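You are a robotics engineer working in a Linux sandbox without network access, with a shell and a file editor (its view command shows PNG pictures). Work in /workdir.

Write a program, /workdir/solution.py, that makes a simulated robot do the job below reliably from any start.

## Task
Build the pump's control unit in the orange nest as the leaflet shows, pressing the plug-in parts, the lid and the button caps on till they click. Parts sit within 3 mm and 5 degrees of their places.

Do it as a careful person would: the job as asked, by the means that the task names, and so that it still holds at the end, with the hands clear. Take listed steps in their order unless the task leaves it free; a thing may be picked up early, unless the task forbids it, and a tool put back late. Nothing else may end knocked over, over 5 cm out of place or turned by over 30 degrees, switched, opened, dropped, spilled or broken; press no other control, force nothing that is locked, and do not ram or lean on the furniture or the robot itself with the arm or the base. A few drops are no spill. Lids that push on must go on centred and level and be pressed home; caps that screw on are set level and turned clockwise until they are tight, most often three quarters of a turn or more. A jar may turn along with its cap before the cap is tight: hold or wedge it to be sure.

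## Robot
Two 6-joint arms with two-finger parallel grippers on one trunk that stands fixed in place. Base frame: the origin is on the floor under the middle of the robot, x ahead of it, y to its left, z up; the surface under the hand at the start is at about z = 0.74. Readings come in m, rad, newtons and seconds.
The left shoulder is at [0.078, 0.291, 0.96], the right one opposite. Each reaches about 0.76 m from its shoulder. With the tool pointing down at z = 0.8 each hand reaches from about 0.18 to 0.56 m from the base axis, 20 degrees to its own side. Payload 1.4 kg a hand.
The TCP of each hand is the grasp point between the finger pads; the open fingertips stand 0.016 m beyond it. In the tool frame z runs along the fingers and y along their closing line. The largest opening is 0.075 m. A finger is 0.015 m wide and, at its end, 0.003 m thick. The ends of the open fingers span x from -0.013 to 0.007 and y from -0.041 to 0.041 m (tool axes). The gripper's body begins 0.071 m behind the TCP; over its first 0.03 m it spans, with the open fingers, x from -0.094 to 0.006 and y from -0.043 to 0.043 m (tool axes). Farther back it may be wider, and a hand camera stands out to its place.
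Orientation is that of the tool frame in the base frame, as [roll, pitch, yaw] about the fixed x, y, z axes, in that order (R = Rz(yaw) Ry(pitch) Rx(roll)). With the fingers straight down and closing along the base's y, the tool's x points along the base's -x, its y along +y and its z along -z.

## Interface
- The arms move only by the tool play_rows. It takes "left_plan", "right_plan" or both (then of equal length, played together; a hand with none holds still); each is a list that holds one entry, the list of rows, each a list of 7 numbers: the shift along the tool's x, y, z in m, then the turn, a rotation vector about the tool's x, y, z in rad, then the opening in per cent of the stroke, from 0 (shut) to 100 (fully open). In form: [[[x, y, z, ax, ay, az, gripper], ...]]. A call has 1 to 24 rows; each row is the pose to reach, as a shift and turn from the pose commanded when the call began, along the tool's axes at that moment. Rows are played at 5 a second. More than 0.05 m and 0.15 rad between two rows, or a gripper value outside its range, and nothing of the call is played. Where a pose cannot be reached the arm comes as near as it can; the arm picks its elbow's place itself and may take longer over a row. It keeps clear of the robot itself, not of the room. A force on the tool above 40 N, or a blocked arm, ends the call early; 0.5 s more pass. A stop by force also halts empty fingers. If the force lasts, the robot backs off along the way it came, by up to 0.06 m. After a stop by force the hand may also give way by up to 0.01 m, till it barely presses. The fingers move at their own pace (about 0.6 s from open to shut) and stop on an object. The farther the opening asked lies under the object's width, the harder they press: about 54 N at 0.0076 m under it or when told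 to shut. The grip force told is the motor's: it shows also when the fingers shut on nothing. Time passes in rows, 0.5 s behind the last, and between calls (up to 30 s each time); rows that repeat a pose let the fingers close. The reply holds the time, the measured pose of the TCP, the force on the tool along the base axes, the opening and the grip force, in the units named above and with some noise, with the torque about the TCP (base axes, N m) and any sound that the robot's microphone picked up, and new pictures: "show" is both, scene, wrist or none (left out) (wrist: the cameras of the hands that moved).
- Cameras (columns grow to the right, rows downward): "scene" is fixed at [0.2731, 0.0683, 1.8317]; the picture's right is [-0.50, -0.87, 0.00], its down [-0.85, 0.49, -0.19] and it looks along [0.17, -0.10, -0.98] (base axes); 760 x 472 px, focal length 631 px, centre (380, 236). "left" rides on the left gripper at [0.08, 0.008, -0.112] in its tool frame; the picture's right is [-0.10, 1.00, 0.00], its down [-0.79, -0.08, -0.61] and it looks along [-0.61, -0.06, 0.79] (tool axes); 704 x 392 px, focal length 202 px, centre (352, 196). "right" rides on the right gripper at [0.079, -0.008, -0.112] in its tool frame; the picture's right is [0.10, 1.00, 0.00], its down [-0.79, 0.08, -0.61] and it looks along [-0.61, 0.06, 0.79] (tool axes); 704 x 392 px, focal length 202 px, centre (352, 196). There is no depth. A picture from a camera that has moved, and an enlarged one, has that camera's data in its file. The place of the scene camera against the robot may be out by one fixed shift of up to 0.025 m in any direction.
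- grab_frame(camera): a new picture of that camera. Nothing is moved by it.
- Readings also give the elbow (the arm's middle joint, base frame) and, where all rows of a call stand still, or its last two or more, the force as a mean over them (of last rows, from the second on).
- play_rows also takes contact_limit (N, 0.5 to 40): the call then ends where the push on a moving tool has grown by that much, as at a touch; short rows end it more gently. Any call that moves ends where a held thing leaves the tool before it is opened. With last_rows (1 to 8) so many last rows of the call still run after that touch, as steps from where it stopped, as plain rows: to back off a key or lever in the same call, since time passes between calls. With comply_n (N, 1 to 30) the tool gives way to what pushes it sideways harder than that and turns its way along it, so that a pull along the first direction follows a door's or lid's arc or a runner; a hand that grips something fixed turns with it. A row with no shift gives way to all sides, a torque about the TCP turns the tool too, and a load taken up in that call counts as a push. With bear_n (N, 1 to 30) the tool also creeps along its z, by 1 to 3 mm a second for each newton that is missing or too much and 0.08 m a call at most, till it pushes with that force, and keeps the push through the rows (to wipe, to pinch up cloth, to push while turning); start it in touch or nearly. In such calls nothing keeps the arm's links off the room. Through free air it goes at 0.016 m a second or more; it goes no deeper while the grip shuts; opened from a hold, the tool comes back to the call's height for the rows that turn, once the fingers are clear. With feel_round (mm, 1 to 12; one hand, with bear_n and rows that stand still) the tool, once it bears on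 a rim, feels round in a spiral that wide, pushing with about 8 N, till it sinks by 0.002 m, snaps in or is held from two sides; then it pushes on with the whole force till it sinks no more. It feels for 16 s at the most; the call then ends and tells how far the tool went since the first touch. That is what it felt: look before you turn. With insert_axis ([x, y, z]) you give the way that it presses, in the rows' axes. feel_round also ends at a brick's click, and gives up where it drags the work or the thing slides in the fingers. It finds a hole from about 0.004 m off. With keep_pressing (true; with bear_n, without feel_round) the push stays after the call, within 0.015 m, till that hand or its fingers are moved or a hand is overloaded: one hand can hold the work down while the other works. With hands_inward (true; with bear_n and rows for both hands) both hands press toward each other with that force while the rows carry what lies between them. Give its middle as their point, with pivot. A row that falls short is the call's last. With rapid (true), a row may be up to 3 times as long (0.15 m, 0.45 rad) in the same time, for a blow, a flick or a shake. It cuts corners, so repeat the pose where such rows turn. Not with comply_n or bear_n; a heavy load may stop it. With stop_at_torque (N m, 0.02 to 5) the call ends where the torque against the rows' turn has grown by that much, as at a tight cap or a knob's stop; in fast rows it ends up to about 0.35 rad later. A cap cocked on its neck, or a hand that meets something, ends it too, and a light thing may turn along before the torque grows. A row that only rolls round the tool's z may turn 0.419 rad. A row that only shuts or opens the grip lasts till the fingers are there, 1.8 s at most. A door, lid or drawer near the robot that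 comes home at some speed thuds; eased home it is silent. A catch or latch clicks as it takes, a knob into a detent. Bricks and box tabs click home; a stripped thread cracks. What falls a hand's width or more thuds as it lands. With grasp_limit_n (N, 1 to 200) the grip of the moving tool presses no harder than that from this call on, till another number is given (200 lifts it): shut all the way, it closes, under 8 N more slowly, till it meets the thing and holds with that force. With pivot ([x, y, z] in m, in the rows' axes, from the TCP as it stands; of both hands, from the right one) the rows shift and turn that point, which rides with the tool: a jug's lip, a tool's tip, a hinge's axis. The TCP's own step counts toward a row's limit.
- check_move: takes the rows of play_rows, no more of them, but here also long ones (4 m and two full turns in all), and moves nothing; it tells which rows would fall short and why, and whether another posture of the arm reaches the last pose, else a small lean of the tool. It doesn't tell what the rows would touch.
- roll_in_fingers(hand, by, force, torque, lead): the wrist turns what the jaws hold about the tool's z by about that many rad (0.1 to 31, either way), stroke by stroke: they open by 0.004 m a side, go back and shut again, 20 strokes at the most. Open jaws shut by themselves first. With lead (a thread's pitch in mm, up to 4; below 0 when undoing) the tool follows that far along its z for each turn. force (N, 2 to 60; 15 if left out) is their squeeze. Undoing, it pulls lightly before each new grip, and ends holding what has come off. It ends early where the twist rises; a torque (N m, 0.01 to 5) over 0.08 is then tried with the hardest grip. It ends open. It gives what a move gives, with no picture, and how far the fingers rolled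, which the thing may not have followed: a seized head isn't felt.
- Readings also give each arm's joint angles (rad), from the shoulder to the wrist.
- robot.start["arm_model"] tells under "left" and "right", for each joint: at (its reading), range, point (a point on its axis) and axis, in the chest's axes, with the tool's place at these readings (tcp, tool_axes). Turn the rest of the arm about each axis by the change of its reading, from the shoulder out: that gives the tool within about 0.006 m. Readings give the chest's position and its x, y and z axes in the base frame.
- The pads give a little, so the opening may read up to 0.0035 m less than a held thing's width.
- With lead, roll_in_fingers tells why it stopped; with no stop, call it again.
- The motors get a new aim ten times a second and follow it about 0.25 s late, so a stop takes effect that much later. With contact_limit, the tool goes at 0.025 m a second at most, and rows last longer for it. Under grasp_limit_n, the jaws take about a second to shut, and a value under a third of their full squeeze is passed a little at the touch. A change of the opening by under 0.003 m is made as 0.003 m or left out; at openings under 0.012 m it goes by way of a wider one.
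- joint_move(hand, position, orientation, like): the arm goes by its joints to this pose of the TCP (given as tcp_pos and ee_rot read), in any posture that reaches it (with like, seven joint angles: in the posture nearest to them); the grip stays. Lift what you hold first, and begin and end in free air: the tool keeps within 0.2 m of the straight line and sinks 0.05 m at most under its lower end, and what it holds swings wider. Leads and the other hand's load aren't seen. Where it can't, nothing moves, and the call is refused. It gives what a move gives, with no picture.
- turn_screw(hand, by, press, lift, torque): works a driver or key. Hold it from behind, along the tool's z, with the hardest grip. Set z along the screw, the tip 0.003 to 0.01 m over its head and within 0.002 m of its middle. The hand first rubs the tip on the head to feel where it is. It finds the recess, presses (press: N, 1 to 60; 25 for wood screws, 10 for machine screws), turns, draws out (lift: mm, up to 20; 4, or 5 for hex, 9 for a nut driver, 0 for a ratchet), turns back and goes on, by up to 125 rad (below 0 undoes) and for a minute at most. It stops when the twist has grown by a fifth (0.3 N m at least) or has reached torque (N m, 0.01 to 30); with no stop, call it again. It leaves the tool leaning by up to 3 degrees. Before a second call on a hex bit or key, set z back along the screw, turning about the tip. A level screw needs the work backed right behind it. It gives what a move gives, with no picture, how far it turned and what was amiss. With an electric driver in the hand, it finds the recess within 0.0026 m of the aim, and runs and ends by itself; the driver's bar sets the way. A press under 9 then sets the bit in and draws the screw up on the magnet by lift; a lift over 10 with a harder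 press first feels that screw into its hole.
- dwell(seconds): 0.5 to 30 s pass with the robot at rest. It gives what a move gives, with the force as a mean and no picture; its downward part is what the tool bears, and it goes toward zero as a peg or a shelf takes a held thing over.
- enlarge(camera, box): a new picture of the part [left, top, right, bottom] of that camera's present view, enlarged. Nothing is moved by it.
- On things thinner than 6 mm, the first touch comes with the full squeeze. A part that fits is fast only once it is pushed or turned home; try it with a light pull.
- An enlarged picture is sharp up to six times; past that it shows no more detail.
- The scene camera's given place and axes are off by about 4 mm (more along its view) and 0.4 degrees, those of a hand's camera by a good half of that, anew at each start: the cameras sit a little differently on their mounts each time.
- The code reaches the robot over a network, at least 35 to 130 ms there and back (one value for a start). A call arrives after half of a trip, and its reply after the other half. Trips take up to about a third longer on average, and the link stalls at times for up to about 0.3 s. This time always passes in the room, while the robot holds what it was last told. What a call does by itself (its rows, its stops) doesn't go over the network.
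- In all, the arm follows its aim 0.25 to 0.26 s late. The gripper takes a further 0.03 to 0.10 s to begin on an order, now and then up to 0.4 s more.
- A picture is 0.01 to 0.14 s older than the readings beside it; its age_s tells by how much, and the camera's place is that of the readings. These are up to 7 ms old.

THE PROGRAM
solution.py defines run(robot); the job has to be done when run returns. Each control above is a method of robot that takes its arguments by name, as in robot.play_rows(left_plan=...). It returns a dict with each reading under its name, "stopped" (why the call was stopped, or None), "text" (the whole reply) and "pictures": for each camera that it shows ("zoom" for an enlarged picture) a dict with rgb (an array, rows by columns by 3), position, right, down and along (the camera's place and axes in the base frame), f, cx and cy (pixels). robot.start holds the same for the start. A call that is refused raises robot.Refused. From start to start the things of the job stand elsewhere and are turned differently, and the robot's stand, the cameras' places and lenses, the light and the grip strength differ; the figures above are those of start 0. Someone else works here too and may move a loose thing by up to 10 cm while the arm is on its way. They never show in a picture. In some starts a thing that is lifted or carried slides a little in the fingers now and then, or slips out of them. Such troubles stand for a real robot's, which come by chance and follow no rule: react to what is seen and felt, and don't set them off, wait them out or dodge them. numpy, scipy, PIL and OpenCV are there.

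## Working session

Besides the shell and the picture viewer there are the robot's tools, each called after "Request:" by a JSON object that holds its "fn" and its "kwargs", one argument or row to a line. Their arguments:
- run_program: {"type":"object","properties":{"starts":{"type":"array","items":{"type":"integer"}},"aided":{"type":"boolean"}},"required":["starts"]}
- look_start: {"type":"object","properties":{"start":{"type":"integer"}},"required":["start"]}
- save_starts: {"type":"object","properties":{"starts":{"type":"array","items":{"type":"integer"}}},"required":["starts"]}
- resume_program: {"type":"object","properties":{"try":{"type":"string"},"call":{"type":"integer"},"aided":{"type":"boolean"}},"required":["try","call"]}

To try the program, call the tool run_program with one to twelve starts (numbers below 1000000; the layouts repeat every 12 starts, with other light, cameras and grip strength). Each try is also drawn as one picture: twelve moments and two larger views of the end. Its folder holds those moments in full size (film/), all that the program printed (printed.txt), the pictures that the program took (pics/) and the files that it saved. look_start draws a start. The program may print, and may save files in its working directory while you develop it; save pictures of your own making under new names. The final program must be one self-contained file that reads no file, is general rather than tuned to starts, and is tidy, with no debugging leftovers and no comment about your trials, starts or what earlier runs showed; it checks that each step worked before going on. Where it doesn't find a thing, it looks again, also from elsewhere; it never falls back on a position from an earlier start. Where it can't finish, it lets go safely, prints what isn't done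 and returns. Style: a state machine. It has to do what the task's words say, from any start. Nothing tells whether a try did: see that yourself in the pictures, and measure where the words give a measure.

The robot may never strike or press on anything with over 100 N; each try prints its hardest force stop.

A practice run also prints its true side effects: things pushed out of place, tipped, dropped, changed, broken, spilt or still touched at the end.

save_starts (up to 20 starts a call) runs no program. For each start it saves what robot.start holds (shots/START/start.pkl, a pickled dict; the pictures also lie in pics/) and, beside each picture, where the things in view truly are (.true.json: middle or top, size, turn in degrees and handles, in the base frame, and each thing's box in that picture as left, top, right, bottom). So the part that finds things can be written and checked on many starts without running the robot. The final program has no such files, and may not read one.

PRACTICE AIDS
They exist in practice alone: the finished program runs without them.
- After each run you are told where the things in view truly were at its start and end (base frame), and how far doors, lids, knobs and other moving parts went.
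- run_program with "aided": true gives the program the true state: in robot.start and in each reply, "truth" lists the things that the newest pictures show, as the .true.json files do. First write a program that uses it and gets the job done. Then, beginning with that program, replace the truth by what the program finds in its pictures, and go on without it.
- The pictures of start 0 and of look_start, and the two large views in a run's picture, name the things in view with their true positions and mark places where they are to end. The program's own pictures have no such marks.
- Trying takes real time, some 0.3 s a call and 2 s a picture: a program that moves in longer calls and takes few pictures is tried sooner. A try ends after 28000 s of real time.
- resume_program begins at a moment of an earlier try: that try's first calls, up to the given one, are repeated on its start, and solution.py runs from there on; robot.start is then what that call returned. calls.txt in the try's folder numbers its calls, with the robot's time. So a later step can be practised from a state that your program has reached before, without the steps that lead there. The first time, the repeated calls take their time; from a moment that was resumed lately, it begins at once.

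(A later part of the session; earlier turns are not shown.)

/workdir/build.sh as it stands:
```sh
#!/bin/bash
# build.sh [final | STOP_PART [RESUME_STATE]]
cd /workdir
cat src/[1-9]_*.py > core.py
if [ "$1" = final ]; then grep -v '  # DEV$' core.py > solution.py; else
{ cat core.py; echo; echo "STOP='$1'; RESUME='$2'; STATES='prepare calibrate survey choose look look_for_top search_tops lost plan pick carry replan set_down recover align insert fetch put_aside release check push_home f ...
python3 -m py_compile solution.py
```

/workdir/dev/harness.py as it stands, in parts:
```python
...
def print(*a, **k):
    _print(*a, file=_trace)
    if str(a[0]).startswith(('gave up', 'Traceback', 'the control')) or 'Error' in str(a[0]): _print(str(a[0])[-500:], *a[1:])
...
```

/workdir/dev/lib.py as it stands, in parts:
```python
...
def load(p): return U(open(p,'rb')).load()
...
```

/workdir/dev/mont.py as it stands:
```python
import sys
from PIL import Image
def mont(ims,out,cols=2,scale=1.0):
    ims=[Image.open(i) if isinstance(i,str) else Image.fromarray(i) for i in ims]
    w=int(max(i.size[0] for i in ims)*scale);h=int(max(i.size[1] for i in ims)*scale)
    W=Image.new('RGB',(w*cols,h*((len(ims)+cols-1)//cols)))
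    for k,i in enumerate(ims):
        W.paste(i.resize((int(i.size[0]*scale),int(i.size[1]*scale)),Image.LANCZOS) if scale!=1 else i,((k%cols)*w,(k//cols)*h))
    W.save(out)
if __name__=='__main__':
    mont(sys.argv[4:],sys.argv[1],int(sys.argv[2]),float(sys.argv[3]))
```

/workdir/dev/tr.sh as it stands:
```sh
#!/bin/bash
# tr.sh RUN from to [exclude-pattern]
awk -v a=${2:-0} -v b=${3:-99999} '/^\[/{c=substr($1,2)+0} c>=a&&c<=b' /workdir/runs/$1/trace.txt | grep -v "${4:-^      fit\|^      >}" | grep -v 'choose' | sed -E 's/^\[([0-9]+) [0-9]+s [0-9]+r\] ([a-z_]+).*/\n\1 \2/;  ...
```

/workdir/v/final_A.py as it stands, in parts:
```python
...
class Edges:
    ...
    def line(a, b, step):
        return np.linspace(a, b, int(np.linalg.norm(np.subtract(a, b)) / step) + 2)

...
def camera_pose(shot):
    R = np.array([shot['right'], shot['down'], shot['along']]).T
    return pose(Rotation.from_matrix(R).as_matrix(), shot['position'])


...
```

Request:
{"fn": "run_program", "kwargs": {
  "starts": [84,85,86,87,88,89,90,91,92,93,94,95],
  "aided": false
}}

```text
start 84: the program ran to its end; ended at 1729 s after 831 calls; force stops 0; side effects: none; picture: runs/029_start84/film.png
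truly, at the start (base frame, m): black case middle [0.447, 0.318, 0.75], turned -103.0 degrees; heat sink middle [0.634, 0.463, 0.756], turned 100.0 degrees; circuit board middle [0.631, 0.285, 0.754], turned -40.0 degrees; capacitor middle [0.387, 0.016, 0.75], turned -155.0 degrees; relay middle [0.475, -0.042, 0.746], turned -124.0 degrees; fuse carrier middle [0.74, -0.192, 0.746], turned 107.0 degrees; number display middle [0.419, -0.114, 0.749], turned 140.0 degrees; blue lid middle [0.607, -0.128, 0.763], turned 64.0 degrees; red button cap middle [0.33, 0.02, 0.746], turned -21.0 degrees; yellow button cap middle [0.638, 0.036, 0.746], turned 165.0 degrees; white button cap middle [0.425, -0.252, 0.746], turned -120.0 degrees; white button cap middle [0.446, -0.311, 0.746], turned -106.0 degrees
truly, at the end (base frame, m): black case middle [0.52, 0.1, 0.758], turned -90.0 degrees; number display middle [0.548, 0.103, 0.776], turned 90.0 degrees; blue lid middle [0.529, 0.101, 0.785], turned -90.0 degrees; red button cap middle [0.5, 0.145, 0.804], turned -109.0 degrees; yellow button cap middle [0.5, 0.115, 0.804], turned 1.0 degrees; white button cap middle [0.5, 0.085, 0.804], turned 118.0 degrees; white button cap middle [0.5, 0.055, 0.804], turned -88.0 degrees
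the case is in place
move interrupted: stopped in row 7 (left hand): the held thing left the tool; the commanded pose is now the measured one
the heat sink is in place
the board is in place
the capacitor is in place and has clicked
the relay is in place and has clicked
the fuse carrier is in place and has clicked
move interrupted: stopped in row 4 (left hand): the held thing left the tool; the commanded pose is now the measured one
the display is in place and has clicked
move interrupted: stopped in row 7 (left hand): the held thing left the tool; the commanded pose is now the measured one
the lid is in place and has clicked
the red cap is in place and has clicked
the yellow cap is in place and has clicked
the first white cap is in place and has clicked
move interrupted: stopped in row 14 (right hand): the held thing left the tool; the commanded pose is now the measured one
move interrupted: stopped in row 1 (left hand): the held thing left the tool; the commanded pose is now the measured one
the second white cap is in place and has clicked
the control unit is built

start 85: the program ran to its end; ended at 1380 s after 688 calls; force stops 0; side effects: none; picture: runs/029_start85/film.png
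truly, at the start (base frame, m): black case middle [0.549, 0.215, 0.75], turned -170.0 degrees; heat sink middle [0.674, 0.196, 0.756], turned -16.0 degrees; circuit board middle [0.578, 0.409, 0.754], turned -115.0 degrees; capacitor middle [0.382, 0.187, 0.75], turned -39.0 degrees; relay middle [0.38, -0.017, 0.746], turned -121.0 degrees; fuse carrier middle [0.574, -0.42, 0.746], turned -159.0 degrees; number display middle [0.329, -0.338, 0.749], turned 9.0 degrees; blue lid middle [0.618, -0.184, 0.763], turned 42.0 degrees; red button cap middle [0.332, 0.022, 0.746], turned -146.0 degrees; yellow button cap middle [0.327, -0.088, 0.746], turned 179.0 degrees; white button cap middle [0.401, -0.106, 0.746], turned -23.0 degrees; white button cap middle [0.511, -0.408, 0.746], turned -164.0 degrees
truly, at the end (base frame, m): black case middle [0.52, 0.05, 0.758], turned -90.0 degrees; heat sink middle [0.52, 0.102, 0.768], turned 89.0 degrees; circuit board middle [0.519, 0.04, 0.771], turned -90.0 degrees; fuse carrier middle [0.531, 0.004, 0.768], turned -90.0 degrees; number display middle [0.547, 0.052, 0.776], turned -90.0 degrees; blue lid middle [0.529, 0.05, 0.785], turned -90.0 degrees; red button cap middle [0.5, 0.095, 0.804], turned 72.0 degrees; yellow button cap middle [0.5, 0.065, 0.804], turned -125.0 degrees; white button cap middle [0.5, 0.035, 0.804], turned -174.0 degrees; white button cap middle [0.5, 0.005, 0.804], turned -142.0 degrees
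the case is in place
the heat sink is in place
the board is in place
the capacitor is in place and has clicked
the relay is in place and has clicked
the fuse carrier is in place and has clicked
the display is in place and has clicked
the lid is in place and has clicked
the red cap is in place and has clicked
the yellow cap is in place and has clicked
the first white cap is in place and has clicked
the second white cap is in place and has clicked
the control unit is built

start 86: the program ran to its end; ended at 1410 s after 695 calls; force stops 0; side effects: none; picture: runs/029_start86/film.png
truly, at the start (base frame, m): black case middle [0.371, 0.178, 0.75], turned 32.0 degrees; heat sink middle [0.604, 0.142, 0.756], turned 25.0 degrees; circuit board middle [0.568, 0.247, 0.754], turned -165.0 degrees; capacitor middle [0.306, -0.282, 0.75], turned 76.0 degrees; relay middle [0.361, -0.397, 0.746], turned 145.0 degrees; fuse carrier middle [0.439, -0.438, 0.746], turned -12.0 degrees; number display middle [0.239, -0.108, 0.749], turned -114.0 degrees; blue lid middle [0.584, -0.218, 0.763], turned 105.0 degrees; red button cap middle [0.607, -0.456, 0.746], turned -14.0 degrees; yellow button cap middle [0.456, -0.261, 0.746], turned 115.0 degrees; white button cap middle [0.262, -0.201, 0.746], turned -171.0 degrees; white button cap middle [0.342, -0.138, 0.746], turned 176.0 degrees
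truly, at the end (base frame, m): black case middle [0.519, 0.0, 0.758], turned -90.0 degrees; heat sink middle [0.519, 0.052, 0.768], turned 90.0 degrees; circuit board middle [0.519, -0.01, 0.771], turned -90.0 degrees; number display middle [0.547, 0.002, 0.776], turned 90.0 degrees; blue lid middle [0.528, 0.0, 0.785], turned -90.0 degrees; red button cap middle [0.499, 0.045, 0.804], turned 51.0 degrees; yellow button cap middle [0.499, 0.015, 0.804], turned -131.0 degrees; white button cap middle [0.499, -0.015, 0.804], turned -177.0 degrees; white button cap middle [0.499, -0.045, 0.804], turned 162.0 degrees
the case is in place
the heat sink is in place
the board is in place
the capacitor is in place and has clicked
the relay is in place and has clicked
the fuse carrier is in place and has clicked
the display is in place and has clicked
the lid is in place and has clicked
the red cap is in place and has clicked
the yellow cap is in place and has clicked
the first white cap is in place and has clicked
the second white cap is in place and has clicked
the control unit is built

start 87: the program ran to its end; ended at 1525 s after 752 calls; force stops 0; side effects: none; picture: runs/029_start87/film.png
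truly, at the start (base frame, m): black case middle [0.29, 0.307, 0.75], turned -119.0 degrees; heat sink middle [0.477, 0.483, 0.756], turned 155.0 degrees; circuit board middle [0.569, 0.283, 0.754], turned 19.0 degrees; capacitor middle [0.632, -0.285, 0.75], turned -42.0 degrees; relay middle [0.475, -0.034, 0.746], turned 90.0 degrees; fuse carrier middle [0.438, -0.117, 0.746], turned 101.0 degrees; number display middle [0.35, -0.125, 0.749], turned -70.0 degrees; blue lid middle [0.608, -0.159, 0.763], turned -88.0 degrees; red button cap middle [0.405, 0.037, 0.746], turned -48.0 degrees; yellow button cap middle [0.467, -0.226, 0.746], turned -51.0 degrees; white button cap middle [0.591, -0.411, 0.746], turned -83.0 degrees; white button cap middle [0.518, -0.258, 0.746], turned 23.0 degrees
truly, at the end (base frame, m): black case middle [0.519, 0.1, 0.758], turned -90.0 degrees; heat sink middle [0.519, 0.153, 0.768], turned 90.0 degrees; circuit board middle [0.519, 0.09, 0.771], turned -90.0 degrees; number display middle [0.547, 0.103, 0.776], turned -90.0 degrees; blue lid middle [0.528, 0.101, 0.785], turned -90.0 degrees; red button cap middle [0.499, 0.145, 0.804], turned 141.0 degrees; yellow button cap middle [0.499, 0.115, 0.804], turned -89.0 degrees; white button cap middle [0.5, 0.085, 0.804], turned 150.0 degrees; white button cap middle [0.5, 0.055, 0.804], turned -30.0 degrees
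the case is in place
the heat sink is in place
the board is in place
the capacitor is in place and has clicked
the relay is in place and has clicked
the fuse carrier is in place and has clicked
the display is in place and has clicked
the lid is in place and has clicked
the red cap is in place and has clicked
the yellow cap is in place and has clicked
the first white cap is in place and has clicked
the second white cap is in place and has clicked
the control unit is built

start 88: the program ran to its end; ended at 1671 s after 827 calls; force stops 0; side effects: none; picture: runs/029_start88/film.png
truly, at the start (base frame, m): black case middle [0.313, 0.242, 0.75], turned 16.0 degrees; heat sink middle [0.606, 0.239, 0.756], turned 101.0 degrees; circuit board middle [0.629, 0.467, 0.754], turned 95.0 degrees; capacitor middle [0.646, 0.102, 0.75], turned -117.0 degrees; relay middle [0.518, -0.284, 0.746], turned 47.0 degrees; fuse carrier middle [0.354, -0.149, 0.746], turned 55.0 degrees; number display middle [0.409, -0.018, 0.749], turned -68.0 degrees; blue lid middle [0.558, -0.066, 0.763], turned 18.0 degrees; red button cap middle [0.292, -0.01, 0.746], turned 137.0 degrees; yellow button cap middle [0.496, -0.384, 0.746], turned -41.0 degrees; white button cap middle [0.735, -0.16, 0.746], turned 19.0 degrees; white button cap middle [0.497, -0.239, 0.746], turned 20.0 degrees
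truly, at the end (base frame, m): black case middle [0.52, 0.1, 0.758], turned -90.0 degrees; circuit board middle [0.519, 0.09, 0.771], turned -90.0 degrees; number display middle [0.547, 0.103, 0.776], turned 90.0 degrees; blue lid middle [0.529, 0.1, 0.785], turned -89.0 degrees; red button cap middle [0.499, 0.145, 0.804], turned -164.0 degrees; yellow button cap middle [0.499, 0.115, 0.804], turned -154.0 degrees; white button cap middle [0.5, 0.055, 0.804], turned -94.0 degrees; white button cap middle [0.5, 0.085, 0.804], turned -105.0 degrees
the case is in place
the heat sink is in place
move interrupted: stopped in row 10 (left hand): the held thing left the tool; the commanded pose is now the measured one
the board is in place
the capacitor is in place and has clicked
the relay is in place and has clicked
the fuse carrier is in place and has clicked
the display is in place and has clicked
move interrupted: stopped in row 8 (right hand): the held thing left the tool; the commanded pose is now the measured one
move interrupted: stopped in row 6 (right hand): the held thing left the tool; the commanded pose is now the measured one
the lid is in place and has clicked
the red cap is in place and has clicked
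move interrupted: stopped in row 7 (right hand): the held thing left the tool; the commanded pose is now the measured one
the yellow cap is in place and has clicked
the first white cap is in place and has clicked
the second white cap is in place and has clicked
the control unit is built

start 89: the program ran to its end; ended at 1275 s after 652 calls; force stops 0; side effects: none; picture: runs/029_start89/film.png
truly, at the start (base frame, m): black case middle [0.485, 0.345, 0.75], turned 168.0 degrees; heat sink middle [0.422, 0.526, 0.756], turned -145.0 degrees; circuit board middle [0.68, 0.417, 0.754], turned 141.0 degrees; capacitor middle [0.425, 0.113, 0.75], turned -40.0 degrees; relay middle [0.445, 0.221, 0.746], turned 117.0 degrees; fuse carrier middle [0.439, 0.172, 0.746], turned -154.0 degrees; number display middle [0.525, -0.04, 0.749], turned 82.0 degrees; blue lid middle [0.656, -0.074, 0.763], turned 102.0 degrees; red button cap middle [0.442, -0.119, 0.746], turned -63.0 degrees; yellow button cap middle [0.456, -0.009, 0.746], turned 18.0 degrees; white button cap middle [0.344, -0.01, 0.746], turned 46.0 degrees; white button cap middle [0.361, 0.039, 0.746], turned -175.0 degrees
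truly, at the end (base frame, m): black case middle [0.569, 0.15, 0.758], turned -90.0 degrees; heat sink middle [0.57, 0.202, 0.768], turned 90.0 degrees; circuit board middle [0.569, 0.14, 0.771], turned -90.0 degrees; relay middle [0.535, 0.164, 0.771], turned 89.0 degrees; fuse carrier middle [0.581, 0.104, 0.768], turned 90.0 degrees; number display middle [0.597, 0.152, 0.776], turned -90.0 degrees; blue lid middle [0.578, 0.15, 0.785], turned -90.0 degrees; red button cap middle [0.549, 0.195, 0.804], turned -92.0 degrees; yellow button cap middle [0.549, 0.165, 0.804], turned 44.0 degrees; white button cap middle [0.55, 0.135, 0.804], turned -80.0 degrees; white button cap middle [0.55, 0.105, 0.804], turned 169.0 degrees
the case is in place
move interrupted: stopped in row 7 (left hand): the held thing left the tool; the commanded pose is now the measured one
the heat sink is in place
the board is in place
the capacitor is in place and has clicked
the relay is in place and has clicked
the fuse carrier is in place and has clicked
the display is in place and has clicked
the lid is in place and has clicked
the red cap is in place and has clicked
the yellow cap is in place and has clicked
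the first white cap is in place and has clicked
the second white cap is in place and has clicked
the control unit is built

start 90: the program ran to its end; ended at 1681 s after 823 calls; force stops 0; side effects: none; picture: runs/029_start90/film.png
truly, at the start (base frame, m): black case middle [0.389, 0.128, 0.75], turned -90.0 degrees; heat sink middle [0.636, 0.168, 0.756], turned -37.0 degrees; circuit board middle [0.417, 0.311, 0.754], turned 92.0 degrees; capacitor middle [0.4, -0.212, 0.75], turned 158.0 degrees; relay middle [0.272, -0.147, 0.746], turned -78.0 degrees; fuse carrier middle [0.314, -0.298, 0.746], turned -95.0 degrees; number display middle [0.371, -0.062, 0.749], turned 85.0 degrees; blue lid middle [0.567, -0.269, 0.763], turned -41.0 degrees; red button cap middle [0.639, -0.076, 0.746], turned 81.0 degrees; yellow button cap middle [0.413, -0.424, 0.746], turned -145.0 degrees; white button cap middle [0.533, -0.387, 0.746], turned -179.0 degrees; white button cap middle [0.597, -0.456, 0.746], turned 150.0 degrees
truly, at the end (base frame, m): black case middle [0.519, -0.05, 0.758], turned -90.0 degrees; heat sink middle [0.519, 0.002, 0.768], turned -90.0 degrees; circuit board middle [0.519, -0.06, 0.771], turned -90.0 degrees; number display middle [0.547, -0.048, 0.776], turned 90.0 degrees; blue lid middle [0.528, -0.05, 0.785], turned -90.0 degrees; red button cap middle [0.5, -0.005, 0.804], turned 26.0 degrees; yellow button cap middle [0.5, -0.035, 0.804], turned 142.0 degrees; white button cap middle [0.499, -0.065, 0.804], turned 28.0 degrees; white button cap middle [0.499, -0.095, 0.804], turned 96.0 degrees
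the case is in place
the heat sink is in place
the board is in place
the capacitor is in place and has clicked
the relay is in place and has clicked
the fuse carrier is in place and has clicked
the display is in place and has clicked
the lid is in place and has clicked
the red cap is in place and has clicked
the yellow cap is in place and has clicked
the first white cap is in place and has clicked
the second white cap is in place and has clicked
the control unit is built

start 91: the program ran to its end; ended at 1011 s after 446 calls; force stops 0; side effects: none; picture: runs/029_start91/film.png
truly, at the start (base frame, m): black case middle [0.497, 0.311, 0.75], turned 96.0 degrees; heat sink middle [0.301, 0.311, 0.756], turned 91.0 degrees; circuit board middle [0.624, 0.289, 0.754], turned 0.0 degrees; capacitor middle [0.311, -0.112, 0.75], turned -100.0 degrees; relay middle [0.449, -0.224, 0.746], turned 165.0 degrees; fuse carrier middle [0.632, 0.062, 0.746], turned 67.0 degrees; number display middle [0.693, -0.021, 0.749], turned 49.0 degrees; blue lid middle [0.579, -0.097, 0.763], turned -113.0 degrees; red button cap middle [0.522, -0.229, 0.746], turned -72.0 degrees; yellow button cap middle [0.583, -0.296, 0.746], turned -58.0 degrees; white button cap middle [0.365, 0.105, 0.746], turned 120.0 degrees; white button cap middle [0.449, -0.078, 0.746], turned 34.0 degrees
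truly, at the end (base frame, m): black case middle [0.519, 0.1, 0.758], turned -90.0 degrees; heat sink middle [0.519, 0.152, 0.768], turned -90.0 degrees; circuit board middle [0.519, 0.09, 0.771], turned -90.0 degrees; capacitor middle [0.492, 0.056, 0.774], turned 62.0 degrees; relay middle [0.485, 0.115, 0.771], turned -90.0 degrees; fuse carrier middle [0.531, 0.055, 0.768], turned 91.0 degrees; number display middle [0.187, -0.051, 0.757], turned 99.0 degrees; blue lid middle [0.435, -0.408, 0.763], turned -151.0 degrees; red button cap middle [0.522, -0.229, 0.746], turned -72.0 degrees; yellow button cap middle [0.583, -0.296, 0.746], turned -58.0 degrees; white button cap middle [0.365, 0.105, 0.746], turned 120.0 degrees; white button cap middle [0.449, -0.078, 0.746], turned 34.0 degrees
the case is in place
the heat sink is in place
the board is in place
the capacitor is in place and has clicked
the relay is in place and has clicked
the fuse carrier is in place and has clicked
not done (too many fetches for the display): display, lid, red cap, yellow cap, first white cap, second white cap

start 92: the program ran to its end; ended at 1558 s after 782 calls; force stops 0; side effects: none; picture: runs/029_start92/film.png
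truly, at the start (base frame, m): black case middle [0.412, 0.295, 0.75], turned -25.0 degrees; heat sink middle [0.537, 0.438, 0.756], turned 140.0 degrees; circuit board middle [0.661, 0.224, 0.754], turned 15.0 degrees; capacitor middle [0.397, -0.113, 0.75], turned 143.0 degrees; relay middle [0.399, -0.023, 0.746], turned 44.0 degrees; fuse carrier middle [0.371, -0.247, 0.746], turned 122.0 degrees; number display middle [0.69, -0.335, 0.749], turned 149.0 degrees; blue lid middle [0.595, -0.152, 0.763], turned 173.0 degrees; red button cap middle [0.454, -0.352, 0.746], turned 93.0 degrees; yellow button cap middle [0.537, -0.407, 0.746], turned 90.0 degrees; white button cap middle [0.319, -0.23, 0.746], turned 63.0 degrees; white button cap middle [0.46, -0.09, 0.746], turned -110.0 degrees
truly, at the end (base frame, m): black case middle [0.57, 0.05, 0.758], turned -90.0 degrees; circuit board middle [0.569, 0.04, 0.771], turned -90.0 degrees; number display middle [0.597, 0.052, 0.776], turned -90.0 degrees; blue lid middle [0.579, 0.05, 0.785], turned -90.0 degrees; red button cap middle [0.55, 0.095, 0.804], turned 66.0 degrees; yellow button cap middle [0.55, 0.065, 0.804], turned -108.0 degrees; white button cap middle [0.55, 0.035, 0.804], turned 66.0 degrees; white button cap middle [0.55, 0.005, 0.804], turned -77.0 degrees
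move interrupted: stopped in row 6 (left hand): the held thing left the tool; the commanded pose is now the measured one
move interrupted: stopped in row 7 (left hand): the held thing left the tool; the commanded pose is now the measured one
the case is in place
the heat sink is in place
the board is in place
the capacitor is in place and has clicked
the relay is in place and has clicked
the fuse carrier is in place and has clicked
the display is in place and has clicked
the lid is in place and has clicked
move interrupted: stopped in row 4 (right hand): the held thing left the tool; the commanded pose is now the measured one
the red cap is in place and has clicked
the yellow cap is in place and has clicked
the first white cap is in place and has clicked
the second white cap is in place and has clicked
the control unit is built

start 93: the program ran to its end; ended at 1454 s after 739 calls; force stops 0; side effects: none; picture: runs/029_start93/film.png
truly, at the start (base frame, m): black case middle [0.457, 0.551, 0.75], turned 80.0 degrees; heat sink middle [0.285, 0.307, 0.756], turned -34.0 degrees; circuit board middle [0.607, 0.391, 0.754], turned 83.0 degrees; capacitor middle [0.438, 0.265, 0.75], turned -99.0 degrees; relay middle [0.498, -0.304, 0.746], turned -123.0 degrees; fuse carrier middle [0.252, -0.145, 0.746], turned -73.0 degrees; number display middle [0.656, -0.126, 0.749], turned 97.0 degrees; blue lid middle [0.555, -0.068, 0.763], turned 95.0 degrees; red button cap middle [0.435, -0.127, 0.746], turned -32.0 degrees; yellow button cap middle [0.73, -0.163, 0.746], turned -20.0 degrees; white button cap middle [0.53, -0.219, 0.746], turned -4.0 degrees; white button cap middle [0.649, 0.092, 0.746], turned 85.0 degrees
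truly, at the end (base frame, m): black case middle [0.519, 0.15, 0.758], turned -90.0 degrees; heat sink middle [0.519, 0.203, 0.768], turned -90.0 degrees; circuit board middle [0.519, 0.14, 0.771], turned -90.0 degrees; capacitor middle [0.493, 0.107, 0.774], turned 90.0 degrees; number display middle [0.547, 0.153, 0.776], turned -90.0 degrees; blue lid middle [0.528, 0.151, 0.785], turned -90.0 degrees; red button cap middle [0.499, 0.195, 0.804], turned -80.0 degrees; yellow button cap middle [0.499, 0.165, 0.804], turned -116.0 degrees; white button cap middle [0.5, 0.135, 0.804], turned -26.0 degrees; white button cap middle [0.5, 0.105, 0.804], turned 87.0 degrees
move interrupted: stopped in row 7 (left hand): the held thing left the tool; the commanded pose is now the measured one
the case is in place
the heat sink is in place
the board is in place
the capacitor is in place and has clicked
the relay is in place and has clicked
the fuse carrier is in place and has clicked
the display is in place and has clicked
the lid is in place and has clicked
the red cap is in place and has clicked
the yellow cap is in place and has clicked
the first white cap is in place and has clicked
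the second white cap is in place and has clicked
the control unit is built

start 94: the program ran to its end; ended at 1539 s after 773 calls; force stops 0; side effects: none; picture: runs/029_start94/film.png
truly, at the start (base frame, m): black case middle [0.273, 0.223, 0.75], turned -58.0 degrees; heat sink middle [0.625, 0.314, 0.756], turned 114.0 degrees; circuit board middle [0.477, 0.449, 0.754], turned -172.0 degrees; capacitor middle [0.682, 0.116, 0.75], turned -162.0 degrees; relay middle [0.254, 0.014, 0.746], turned 167.0 degrees; fuse carrier middle [0.361, -0.1, 0.746], turned -77.0 degrees; number display middle [0.4, -0.042, 0.749], turned 8.0 degrees; blue lid middle [0.628, -0.172, 0.763], turned 99.0 degrees; red button cap middle [0.457, -0.154, 0.746], turned -152.0 degrees; yellow button cap middle [0.557, -0.377, 0.746], turned 148.0 degrees; white button cap middle [0.504, -0.074, 0.746], turned 106.0 degrees; white button cap middle [0.639, 0.036, 0.746], turned 42.0 degrees
truly, at the end (base frame, m): black case middle [0.519, 0.1, 0.758], turned -90.0 degrees; blue lid middle [0.528, 0.1, 0.785], turned -90.0 degrees; red button cap middle [0.499, 0.144, 0.804], turned -81.0 degrees; yellow button cap middle [0.499, 0.114, 0.804], turned 139.0 degrees; white button cap middle [0.499, 0.084, 0.804], turned -178.0 degrees; white button cap middle [0.5, 0.054, 0.804], turned 27.0 degrees
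the case is in place
the heat sink is in place
the board is in place
the capacitor is in place and has clicked
the relay is in place and has clicked
the fuse carrier is in place and has clicked
the display is in place and has clicked
the lid is in place and has clicked
the red cap is in place and has clicked
the yellow cap is in place and has clicked
the first white cap is in place and has clicked
the second white cap is in place and has clicked
the control unit is built

start 95: the program ran to its end; ended at 1405 s after 713 calls; force stops 0; side effects: none; picture: runs/029_start95/film.png
truly, at the start (base frame, m): black case middle [0.527, 0.455, 0.75], turned -52.0 degrees; heat sink middle [0.61, 0.317, 0.756], turned -8.0 degrees; circuit board middle [0.65, 0.115, 0.754], turned -98.0 degrees; capacitor middle [0.364, 0.148, 0.75], turned 91.0 degrees; relay middle [0.343, 0.014, 0.746], turned 51.0 degrees; fuse carrier middle [0.559, -0.231, 0.746], turned 128.0 degrees; number display middle [0.411, -0.037, 0.749], turned 118.0 degrees; blue lid middle [0.626, -0.04, 0.763], turned -87.0 degrees; red button cap middle [0.405, 0.052, 0.746], turned 90.0 degrees; yellow button cap middle [0.455, -0.185, 0.746], turned -147.0 degrees; white button cap middle [0.672, -0.148, 0.746], turned 144.0 degrees; white button cap middle [0.404, -0.107, 0.746], turned 97.0 degrees
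truly, at the end (base frame, m): black case middle [0.519, 0.15, 0.758], turned -90.0 degrees; heat sink middle [0.519, 0.203, 0.768], turned -90.0 degrees; circuit board middle [0.519, 0.14, 0.771], turned -90.0 degrees; number display middle [0.547, 0.153, 0.776], turned -90.0 degrees; blue lid middle [0.528, 0.151, 0.785], turned -90.0 degrees; red button cap middle [0.499, 0.195, 0.804], turned -23.0 degrees; yellow button cap middle [0.499, 0.165, 0.804], turned -149.0 degrees; white button cap middle [0.5, 0.135, 0.804], turned -167.0 degrees; white button cap middle [0.5, 0.105, 0.804], turned 143.0 degrees
the case is in place
the heat sink is in place
the board is in place
the capacitor is in place and has clicked
the relay is in place and has clicked
the fuse carrier is in place and has clicked
the display is in place and has clicked
the lid is in place and has clicked
the red cap is in place and has clicked
the yellow cap is in place and has clicked
move interrupted: stopped in row 11 (right hand): the held thing left the tool; the commanded pose is now the measured one
the first white cap is in place and has clicked
the second white cap is in place and has clicked
the control unit is built
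```

```bash
cd /workdir; ls runs/029_start91; ls runs/029_start91/pics | tr '\n' ' ' | head -c 2500; echo; sed -n 84,135p runs/029_start91/calls.txt | cut -c1-110
```

```text
calls.txt
film
film.png
pics
printed.txt
solution.py
000_left.json 000_left.png 000_right.json 000_right.png 000_scene.json 000_scene.png 005_right.json 005_right.png 007_zoom.json 007_zoom.png 008_zoom.json 008_zoom.png 013_zoom.json 013_zoom.png 015_zoom.json 015_zoom.png 019_zoom.json 019_zoom.png 022_zoom.json 022_zoom.png 026_zoom.json 026_zoom.png 029_zoom.json 029_zoom.png 036_left.json 036_left.png 038_zoom.json 038_zoom.png 039_zoom.json 039_zoom.png 044_zoom.json 044_zoom.png 047_zoom.json 047_zoom.png 051_zoom.json 051_zoom.png 055_zoom.json 055_zoom.png 059_zoom.json 059_zoom.png 062_zoom.json 062_zoom.png 064_left.json 064_left.png 067_left.json 067_left.png 069_left.json 069_left.png 071_left.json 071_left.png 075_right.json 075_right.png 079_left.json 079_left.png 082_zoom.json 082_zoom.png 085_zoom.json 085_zoom.png 087_zoom.json 087_zoom.png 093_zoom.json 093_zoom.png 098_zoom.json 098_zoom.png 100_zoom.json 100_zoom.png 105_zoom.json 105_zoom.png 107_zoom.json 107_zoom.png 110_zoom.json 110_zoom.png 112_zoom.json 112_zoom.png 115_zoom.json 115_zoom.png 134_zoom.json 134_zoom.png 136_zoom.json 136_zoom.png 159_zoom.json 159_zoom.png 160_right.json 160_right.png 163_zoom.json 163_zoom.png 168_zoom.json 168_zoom.png 183_zoom.json 183_zoom.png 184_zoom.json 184_zoom.png 191_zoom.json 191_zoom.png 195_zoom.json 195_zoom.png 202_zoom.json 202_zoom.png 205_zoom.json 205_zoom.png 216_zoom.json 216_zoom.png 217_zoom.json 217_zoom.png 230_zoom.json 230_zoom.png 234_zoom.json 234_zoom.png 238_zoom.json 238_zoom.png 245_zoom.json 245_zoom.png 247_zoom.json 247_zoom.png 259_left.json 259_left.png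 261_zoom.json 261_zoom.png 263_zoom.json 263_zoom.png 277_zoom.json 277_zoom.png 278_zoom.json 278_zoom.png 286_zoom.json 286_zoom.png 291_zoom.json 291_zoom.png 297_zoom.json 297_zoom.png 299_zoom.json 299_zoom.png 310_zoom.json 310_zoom.png 319_zoom.json 319_zoom.png 330_zoom.json 330_zoom.png 331_zoom.json 331_zoom.png 338_zoom.json 338_zoom.png 349_zoom.json 349_zoom.png 353_zoom.json 353_zoom.png 363_zoom.json 363_zoom.png 382_zoom.json 382_zoom.png 394_zoom.json 394_zoom.png 395_zoom.json 395_zoom.png 401_zoom.json 401_zoom.png 404_zoom.json 404_zoom.png 410_zoom.json 410_zoom.png 420_zoom.json 420_zoom.png 423_zoom.json 423_zoom.png 433_zoom.json 433_zoom.png 442_zoom.json 442_zoom.png 453_zoom.json 453_zoom.png 462_zoom.json 462_zoom.png 471_zoom.json 471_zoom.png 472_zoom.json 472_zoom.png 482_zoom.json 482_zoom.png 485_zoom.json 485_zoom.png 495_zoom.json 495_zoom.png 
84 210.3 s play_rows
85 210.5 s enlarge
86 213.5 s play_rows
87 213.7 s enlarge
88 226.6 s play_rows
89 226.7 s enlarge
90 228.5 s play_rows
91 230.7 s play_rows
92 232.7 s play_rows
93 234.8 s play_rows
94 236.8 s play_rows
95 238.5 s play_rows
96 240.3 s play_rows
97 242.7 s play_rows
98 246.0 s play_rows
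99 248.3 s play_rows
100 250.3 s play_rows
101 252.4 s play_rows
102 253.8 s play_rows
103 255.5 s play_rows
104 257.5 s play_rows
105 259.7 s play_rows
106 259.8 s enlarge
107 265.4 s play_rows
108 265.6 s enlarge
109 267.6 s play_rows
110 269.6 s play_rows
111 271.7 s play_rows
112 273.7 s play_rows
113 276.0 s play_rows
114 278.1 s play_rows
115 280.1 s play_rows
116 281.9 s play_rows
117 284.0 s play_rows
118 286.3 s play_rows
119 290.2 s play_rows
120 291.5 s play_rows
121 293.9 s play_rows
122 295.4 s play_rows
123 297.4 s play_rows
124 300.2 s play_rows
125 302.1 s play_rows
126 303.0 s play_rows
127 306.5 s play_rows
128 306.6 s enlarge
129 330.8 s grab_frame
130 333.7 s play_rows
131 333.8 s enlarge
132 361.6 s play_rows
133 365.4 s play_rows
134 368.7 s play_rows
135 368.8 s enlarge
```

View /workdir/runs/029_start91/film.png

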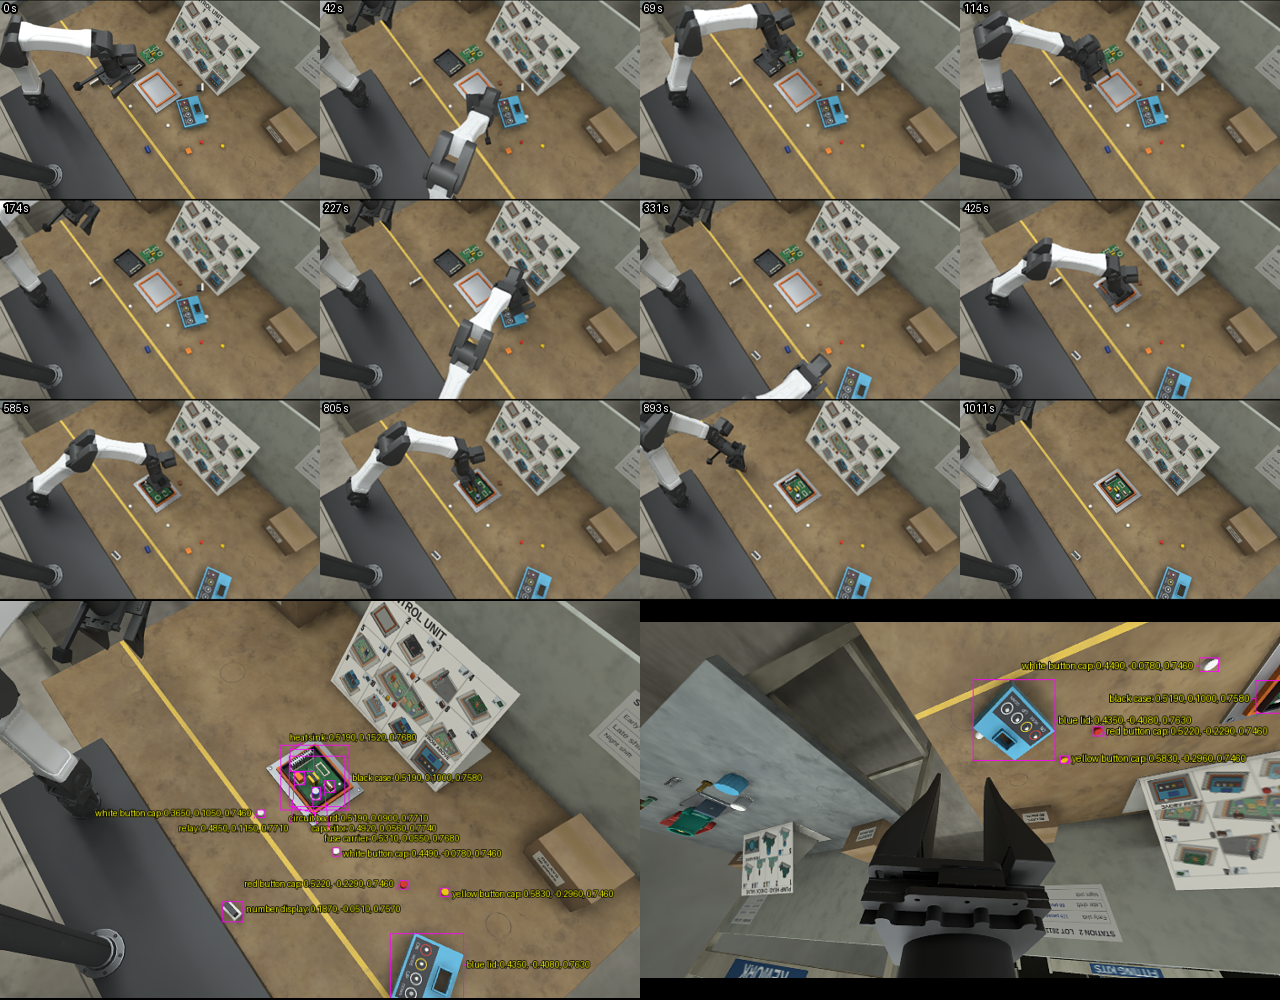

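```bash
cd /workdir/dev && python3 - <<'EOF'
from lib import *
ims=[cv2.imread(f'/workdir/runs/029_start91/pics/{n}.png')[...,::-1].copy() for n in ('115_zoom','134_zoom','136_zoom','159_zoom','160_right','163_zoom')]
mont(ims,'/workdir/v/o.png',2,1.0)
EOF
ls ../runs/029_start91/film; W=400 ./tr.sh 028_start79 85 130
```

```text
00_0s.png
01_42s.png
02_69s.png
03_114s.png
04_174s.png
05_227s.png
06_331s.png
07_425s.png
08_585s.png
09_805s.png
10_893s.png
11_1011s.png
|85 fetch, 85 fetch, 85 pick, 94 carry, 94 put_aside, 96 set_down, 102 look, 104 fetch, 104 pick, 112 carry, 112 put_aside, 114 set_down|, 
```

View /workdir/v/o.png

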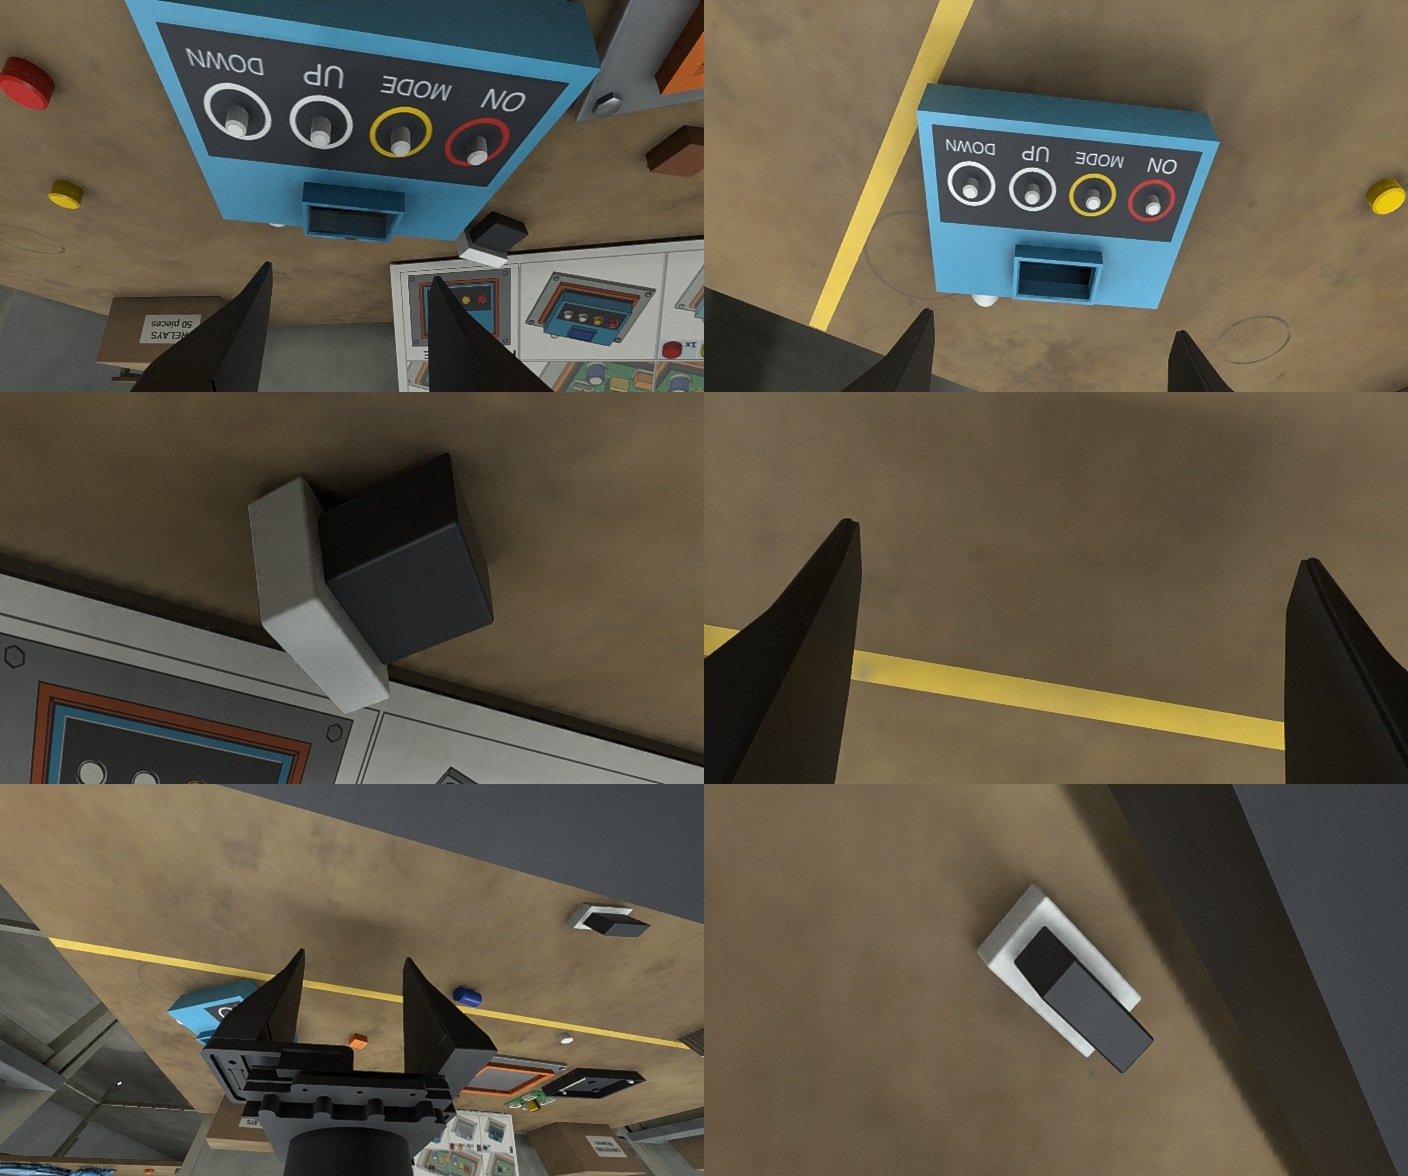

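```bash
cd /workdir && ./build.sh case && python3 - <<'EOF'
import json,cv2,numpy as np
j=json.load(open('start0/pics/000_scene.json'));print({k:v for k,v in j.items()})
im=cv2.imread('runs/029_start91/film/11_1011s.png');print(im.shape)
import glob
j=json.load(open('runs/029_start91/pics/000_scene.json'));im=cv2.imread('runs/029_start91/pics/000_scene.png')
P=np.array(j['position']);R=np.array([j['right'],j['down'],j['along']])
x,y=np.meshgrid(np.arange(0.5,-0.05,-0.001),np.arange(0.9,-0.8,-0.001),indexing='ij')
p=(np.stack([x,y,0*x+0.74],-1)-P)@R.T
uv=(p[...,:2]/p[...,2:]*j['f']+[j['cx'],j['cy']]).astype('float32')
o=cv2.remap(im,uv,None,cv2.INTER_LINEAR)
for xx in (0.1,0.15,0.2):
    r=int((0.5-xx)*1000);cv2.line(o,(0,r),(1700,r),(0,255,0),1);cv2.putText(o,str(xx),(5,r-3),0,0.5,(0,255,0))
for yy in (0.8,0.6,0.4,0,-0.4,-0.6):
    c=int((0.9-yy)*1000);cv2.putText(o,str(yy),(c,15),0,0.5,(0,255,0));cv2.line(o,(c,0),(c,30),(0,255,0))
cv2.imwrite('v/o.png',cv2.resize(o,None,fx=0.8,fy=0.8))
EOF
```

```text
{'position': [0.2731, 0.0683, 1.8317], 'right': [-0.498, -0.8672, 0.0], 'down': [-0.8511, 0.4888, -0.1917], 'along': [0.1662, -0.0955, -0.9815], 'f': 631.2, 'cx': 380.0, 'cy': 236.0, 'age_s': 0.053}
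(400, 640, 3)
```

Request:
{"fn": "run_program", "kwargs": {
  "starts": [91,79,55,43],
  "aided": true
}}

```text
start 91: the program ran to its end; ended at 295 s after 128 calls; force stops 0; side effects: none; picture: runs/030_start91/film.png
truly, at the start (base frame, m): black case middle [0.497, 0.311, 0.75], turned 96.0 degrees; heat sink middle [0.301, 0.311, 0.756], turned 91.0 degrees; circuit board middle [0.624, 0.289, 0.754], turned 0.0 degrees; capacitor middle [0.311, -0.112, 0.75], turned -100.0 degrees; relay middle [0.449, -0.224, 0.746], turned 165.0 degrees; fuse carrier middle [0.632, 0.062, 0.746], turned 67.0 degrees; number display middle [0.693, -0.021, 0.749], turned 49.0 degrees; blue lid middle [0.579, -0.097, 0.763], turned -113.0 degrees; red button cap middle [0.522, -0.229, 0.746], turned -72.0 degrees; yellow button cap middle [0.583, -0.296, 0.746], turned -58.0 degrees; white button cap middle [0.365, 0.105, 0.746], turned 120.0 degrees; white button cap middle [0.449, -0.078, 0.746], turned 34.0 degrees
truly, at the end (base frame, m): black case middle [0.497, 0.311, 0.75], turned 96.0 degrees; heat sink middle [0.301, 0.311, 0.756], turned 91.0 degrees; circuit board middle [0.624, 0.289, 0.754], turned 0.0 degrees; capacitor middle [0.311, -0.112, 0.75], turned -100.0 degrees; relay middle [0.449, -0.224, 0.746], turned 165.0 degrees; fuse carrier middle [0.632, 0.062, 0.746], turned 67.0 degrees; number display middle [0.362, -0.241, 0.749], turned -4.0 degrees; blue lid middle [0.445, -0.408, 0.763], turned -151.0 degrees; red button cap middle [0.522, -0.229, 0.746], turned -72.0 degrees; yellow button cap middle [0.583, -0.296, 0.746], turned -58.0 degrees; white button cap middle [0.365, 0.105, 0.746], turned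 120.0 degrees; white button cap middle [0.449, -0.078, 0.746], turned 34.0 degrees
gave up: dev stop

start 79: the program ran to its end; ended at 315 s after 134 calls; force stops 0; side effects: none; picture: runs/030_start79/film.png
truly, at the start (base frame, m): black case middle [0.497, 0.311, 0.75], turned 96.0 degrees; heat sink middle [0.301, 0.311, 0.756], turned 91.0 degrees; circuit board middle [0.624, 0.289, 0.754], turned 0.0 degrees; capacitor middle [0.311, -0.112, 0.75], turned -100.0 degrees; relay middle [0.449, -0.224, 0.746], turned 165.0 degrees; fuse carrier middle [0.632, 0.062, 0.746], turned 67.0 degrees; number display middle [0.693, -0.021, 0.749], turned 49.0 degrees; blue lid middle [0.579, -0.097, 0.763], turned -113.0 degrees; red button cap middle [0.522, -0.229, 0.746], turned -72.0 degrees; yellow button cap middle [0.583, -0.296, 0.746], turned -58.0 degrees; white button cap middle [0.365, 0.105, 0.746], turned 120.0 degrees; white button cap middle [0.449, -0.078, 0.746], turned 34.0 degrees
truly, at the end (base frame, m): black case middle [0.497, 0.311, 0.75], turned 96.0 degrees; heat sink middle [0.301, 0.311, 0.756], turned 91.0 degrees; circuit board middle [0.624, 0.289, 0.754], turned 0.0 degrees; capacitor middle [0.311, -0.112, 0.75], turned -100.0 degrees; relay middle [0.449, -0.224, 0.746], turned 165.0 degrees; fuse carrier middle [0.632, 0.062, 0.746], turned 67.0 degrees; number display middle [0.242, -0.152, 0.749], turned -5.0 degrees; blue lid middle [0.447, -0.408, 0.763], turned -151.0 degrees; red button cap middle [0.522, -0.229, 0.746], turned -72.0 degrees; yellow button cap middle [0.583, -0.296, 0.746], turned -58.0 degrees; white button cap middle [0.449, -0.078, 0.746], turned 34.0 degrees
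gave up: dev stop

start 55: the program ran to its end; ended at 296 s after 131 calls; force stops 0; side effects: none; picture: runs/030_start55/film.png
truly, at the start (base frame, m): black case middle [0.497, 0.311, 0.75], turned 96.0 degrees; heat sink middle [0.301, 0.311, 0.756], turned 91.0 degrees; circuit board middle [0.624, 0.289, 0.754], turned 0.0 degrees; capacitor middle [0.311, -0.112, 0.75], turned -100.0 degrees; relay middle [0.449, -0.224, 0.746], turned 165.0 degrees; fuse carrier middle [0.632, 0.062, 0.746], turned 67.0 degrees; number display middle [0.693, -0.021, 0.749], turned 49.0 degrees; blue lid middle [0.579, -0.097, 0.763], turned -113.0 degrees; red button cap middle [0.522, -0.229, 0.746], turned -72.0 degrees; yellow button cap middle [0.583, -0.296, 0.746], turned -58.0 degrees; white button cap middle [0.365, 0.105, 0.746], turned 120.0 degrees; white button cap middle [0.449, -0.078, 0.746], turned 34.0 degrees
truly, at the end (base frame, m): black case middle [0.497, 0.311, 0.75], turned 96.0 degrees; heat sink middle [0.301, 0.311, 0.756], turned 91.0 degrees; circuit board middle [0.624, 0.289, 0.754], turned 0.0 degrees; capacitor middle [0.311, -0.112, 0.75], turned -100.0 degrees; relay middle [0.449, -0.224, 0.746], turned 165.0 degrees; fuse carrier middle [0.632, 0.062, 0.746], turned 67.0 degrees; number display middle [0.296, -0.232, 0.759], turned -127.0 degrees; blue lid middle [0.444, -0.406, 0.763], turned -149.0 degrees; red button cap middle [0.522, -0.229, 0.746], turned -72.0 degrees; yellow button cap middle [0.583, -0.296, 0.746], turned -58.0 degrees; white button cap middle [0.449, -0.078, 0.746], turned 34.0 degrees
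gave up: dev stop

start 43: the program ran to its end; ended at 304 s after 133 calls; force stops 0; side effects: none; picture: runs/030_start43/film.png
truly, at the start (base frame, m): black case middle [0.497, 0.311, 0.75], turned 96.0 degrees; heat sink middle [0.301, 0.311, 0.756], turned 91.0 degrees; circuit board middle [0.624, 0.289, 0.754], turned 0.0 degrees; capacitor middle [0.311, -0.112, 0.75], turned -100.0 degrees; relay middle [0.449, -0.224, 0.746], turned 165.0 degrees; fuse carrier middle [0.632, 0.062, 0.746], turned 67.0 degrees; number display middle [0.693, -0.021, 0.749], turned 49.0 degrees; blue lid middle [0.579, -0.097, 0.763], turned -113.0 degrees; red button cap middle [0.522, -0.229, 0.746], turned -72.0 degrees; yellow button cap middle [0.583, -0.296, 0.746], turned -58.0 degrees; white button cap middle [0.365, 0.105, 0.746], turned 120.0 degrees; white button cap middle [0.449, -0.078, 0.746], turned 34.0 degrees
truly, at the end (base frame, m): black case middle [0.497, 0.311, 0.75], turned 96.0 degrees; heat sink middle [0.301, 0.311, 0.756], turned 91.0 degrees; circuit board middle [0.624, 0.289, 0.754], turned 0.0 degrees; capacitor middle [0.311, -0.112, 0.75], turned -100.0 degrees; relay middle [0.449, -0.224, 0.746], turned 165.0 degrees; fuse carrier middle [0.632, 0.062, 0.746], turned 67.0 degrees; number display middle [0.361, -0.257, 0.749], turned -13.0 degrees; blue lid middle [0.447, -0.408, 0.763], turned -150.0 degrees; red button cap middle [0.522, -0.229, 0.746], turned -72.0 degrees; yellow button cap middle [0.583, -0.296, 0.746], turned -58.0 degrees; white button cap middle [0.365, 0.105, 0.746], turned 120.0 degrees; white button cap middle [0.449, -0.078, 0.746], turned 34.0 degrees
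gave up: dev stop
```

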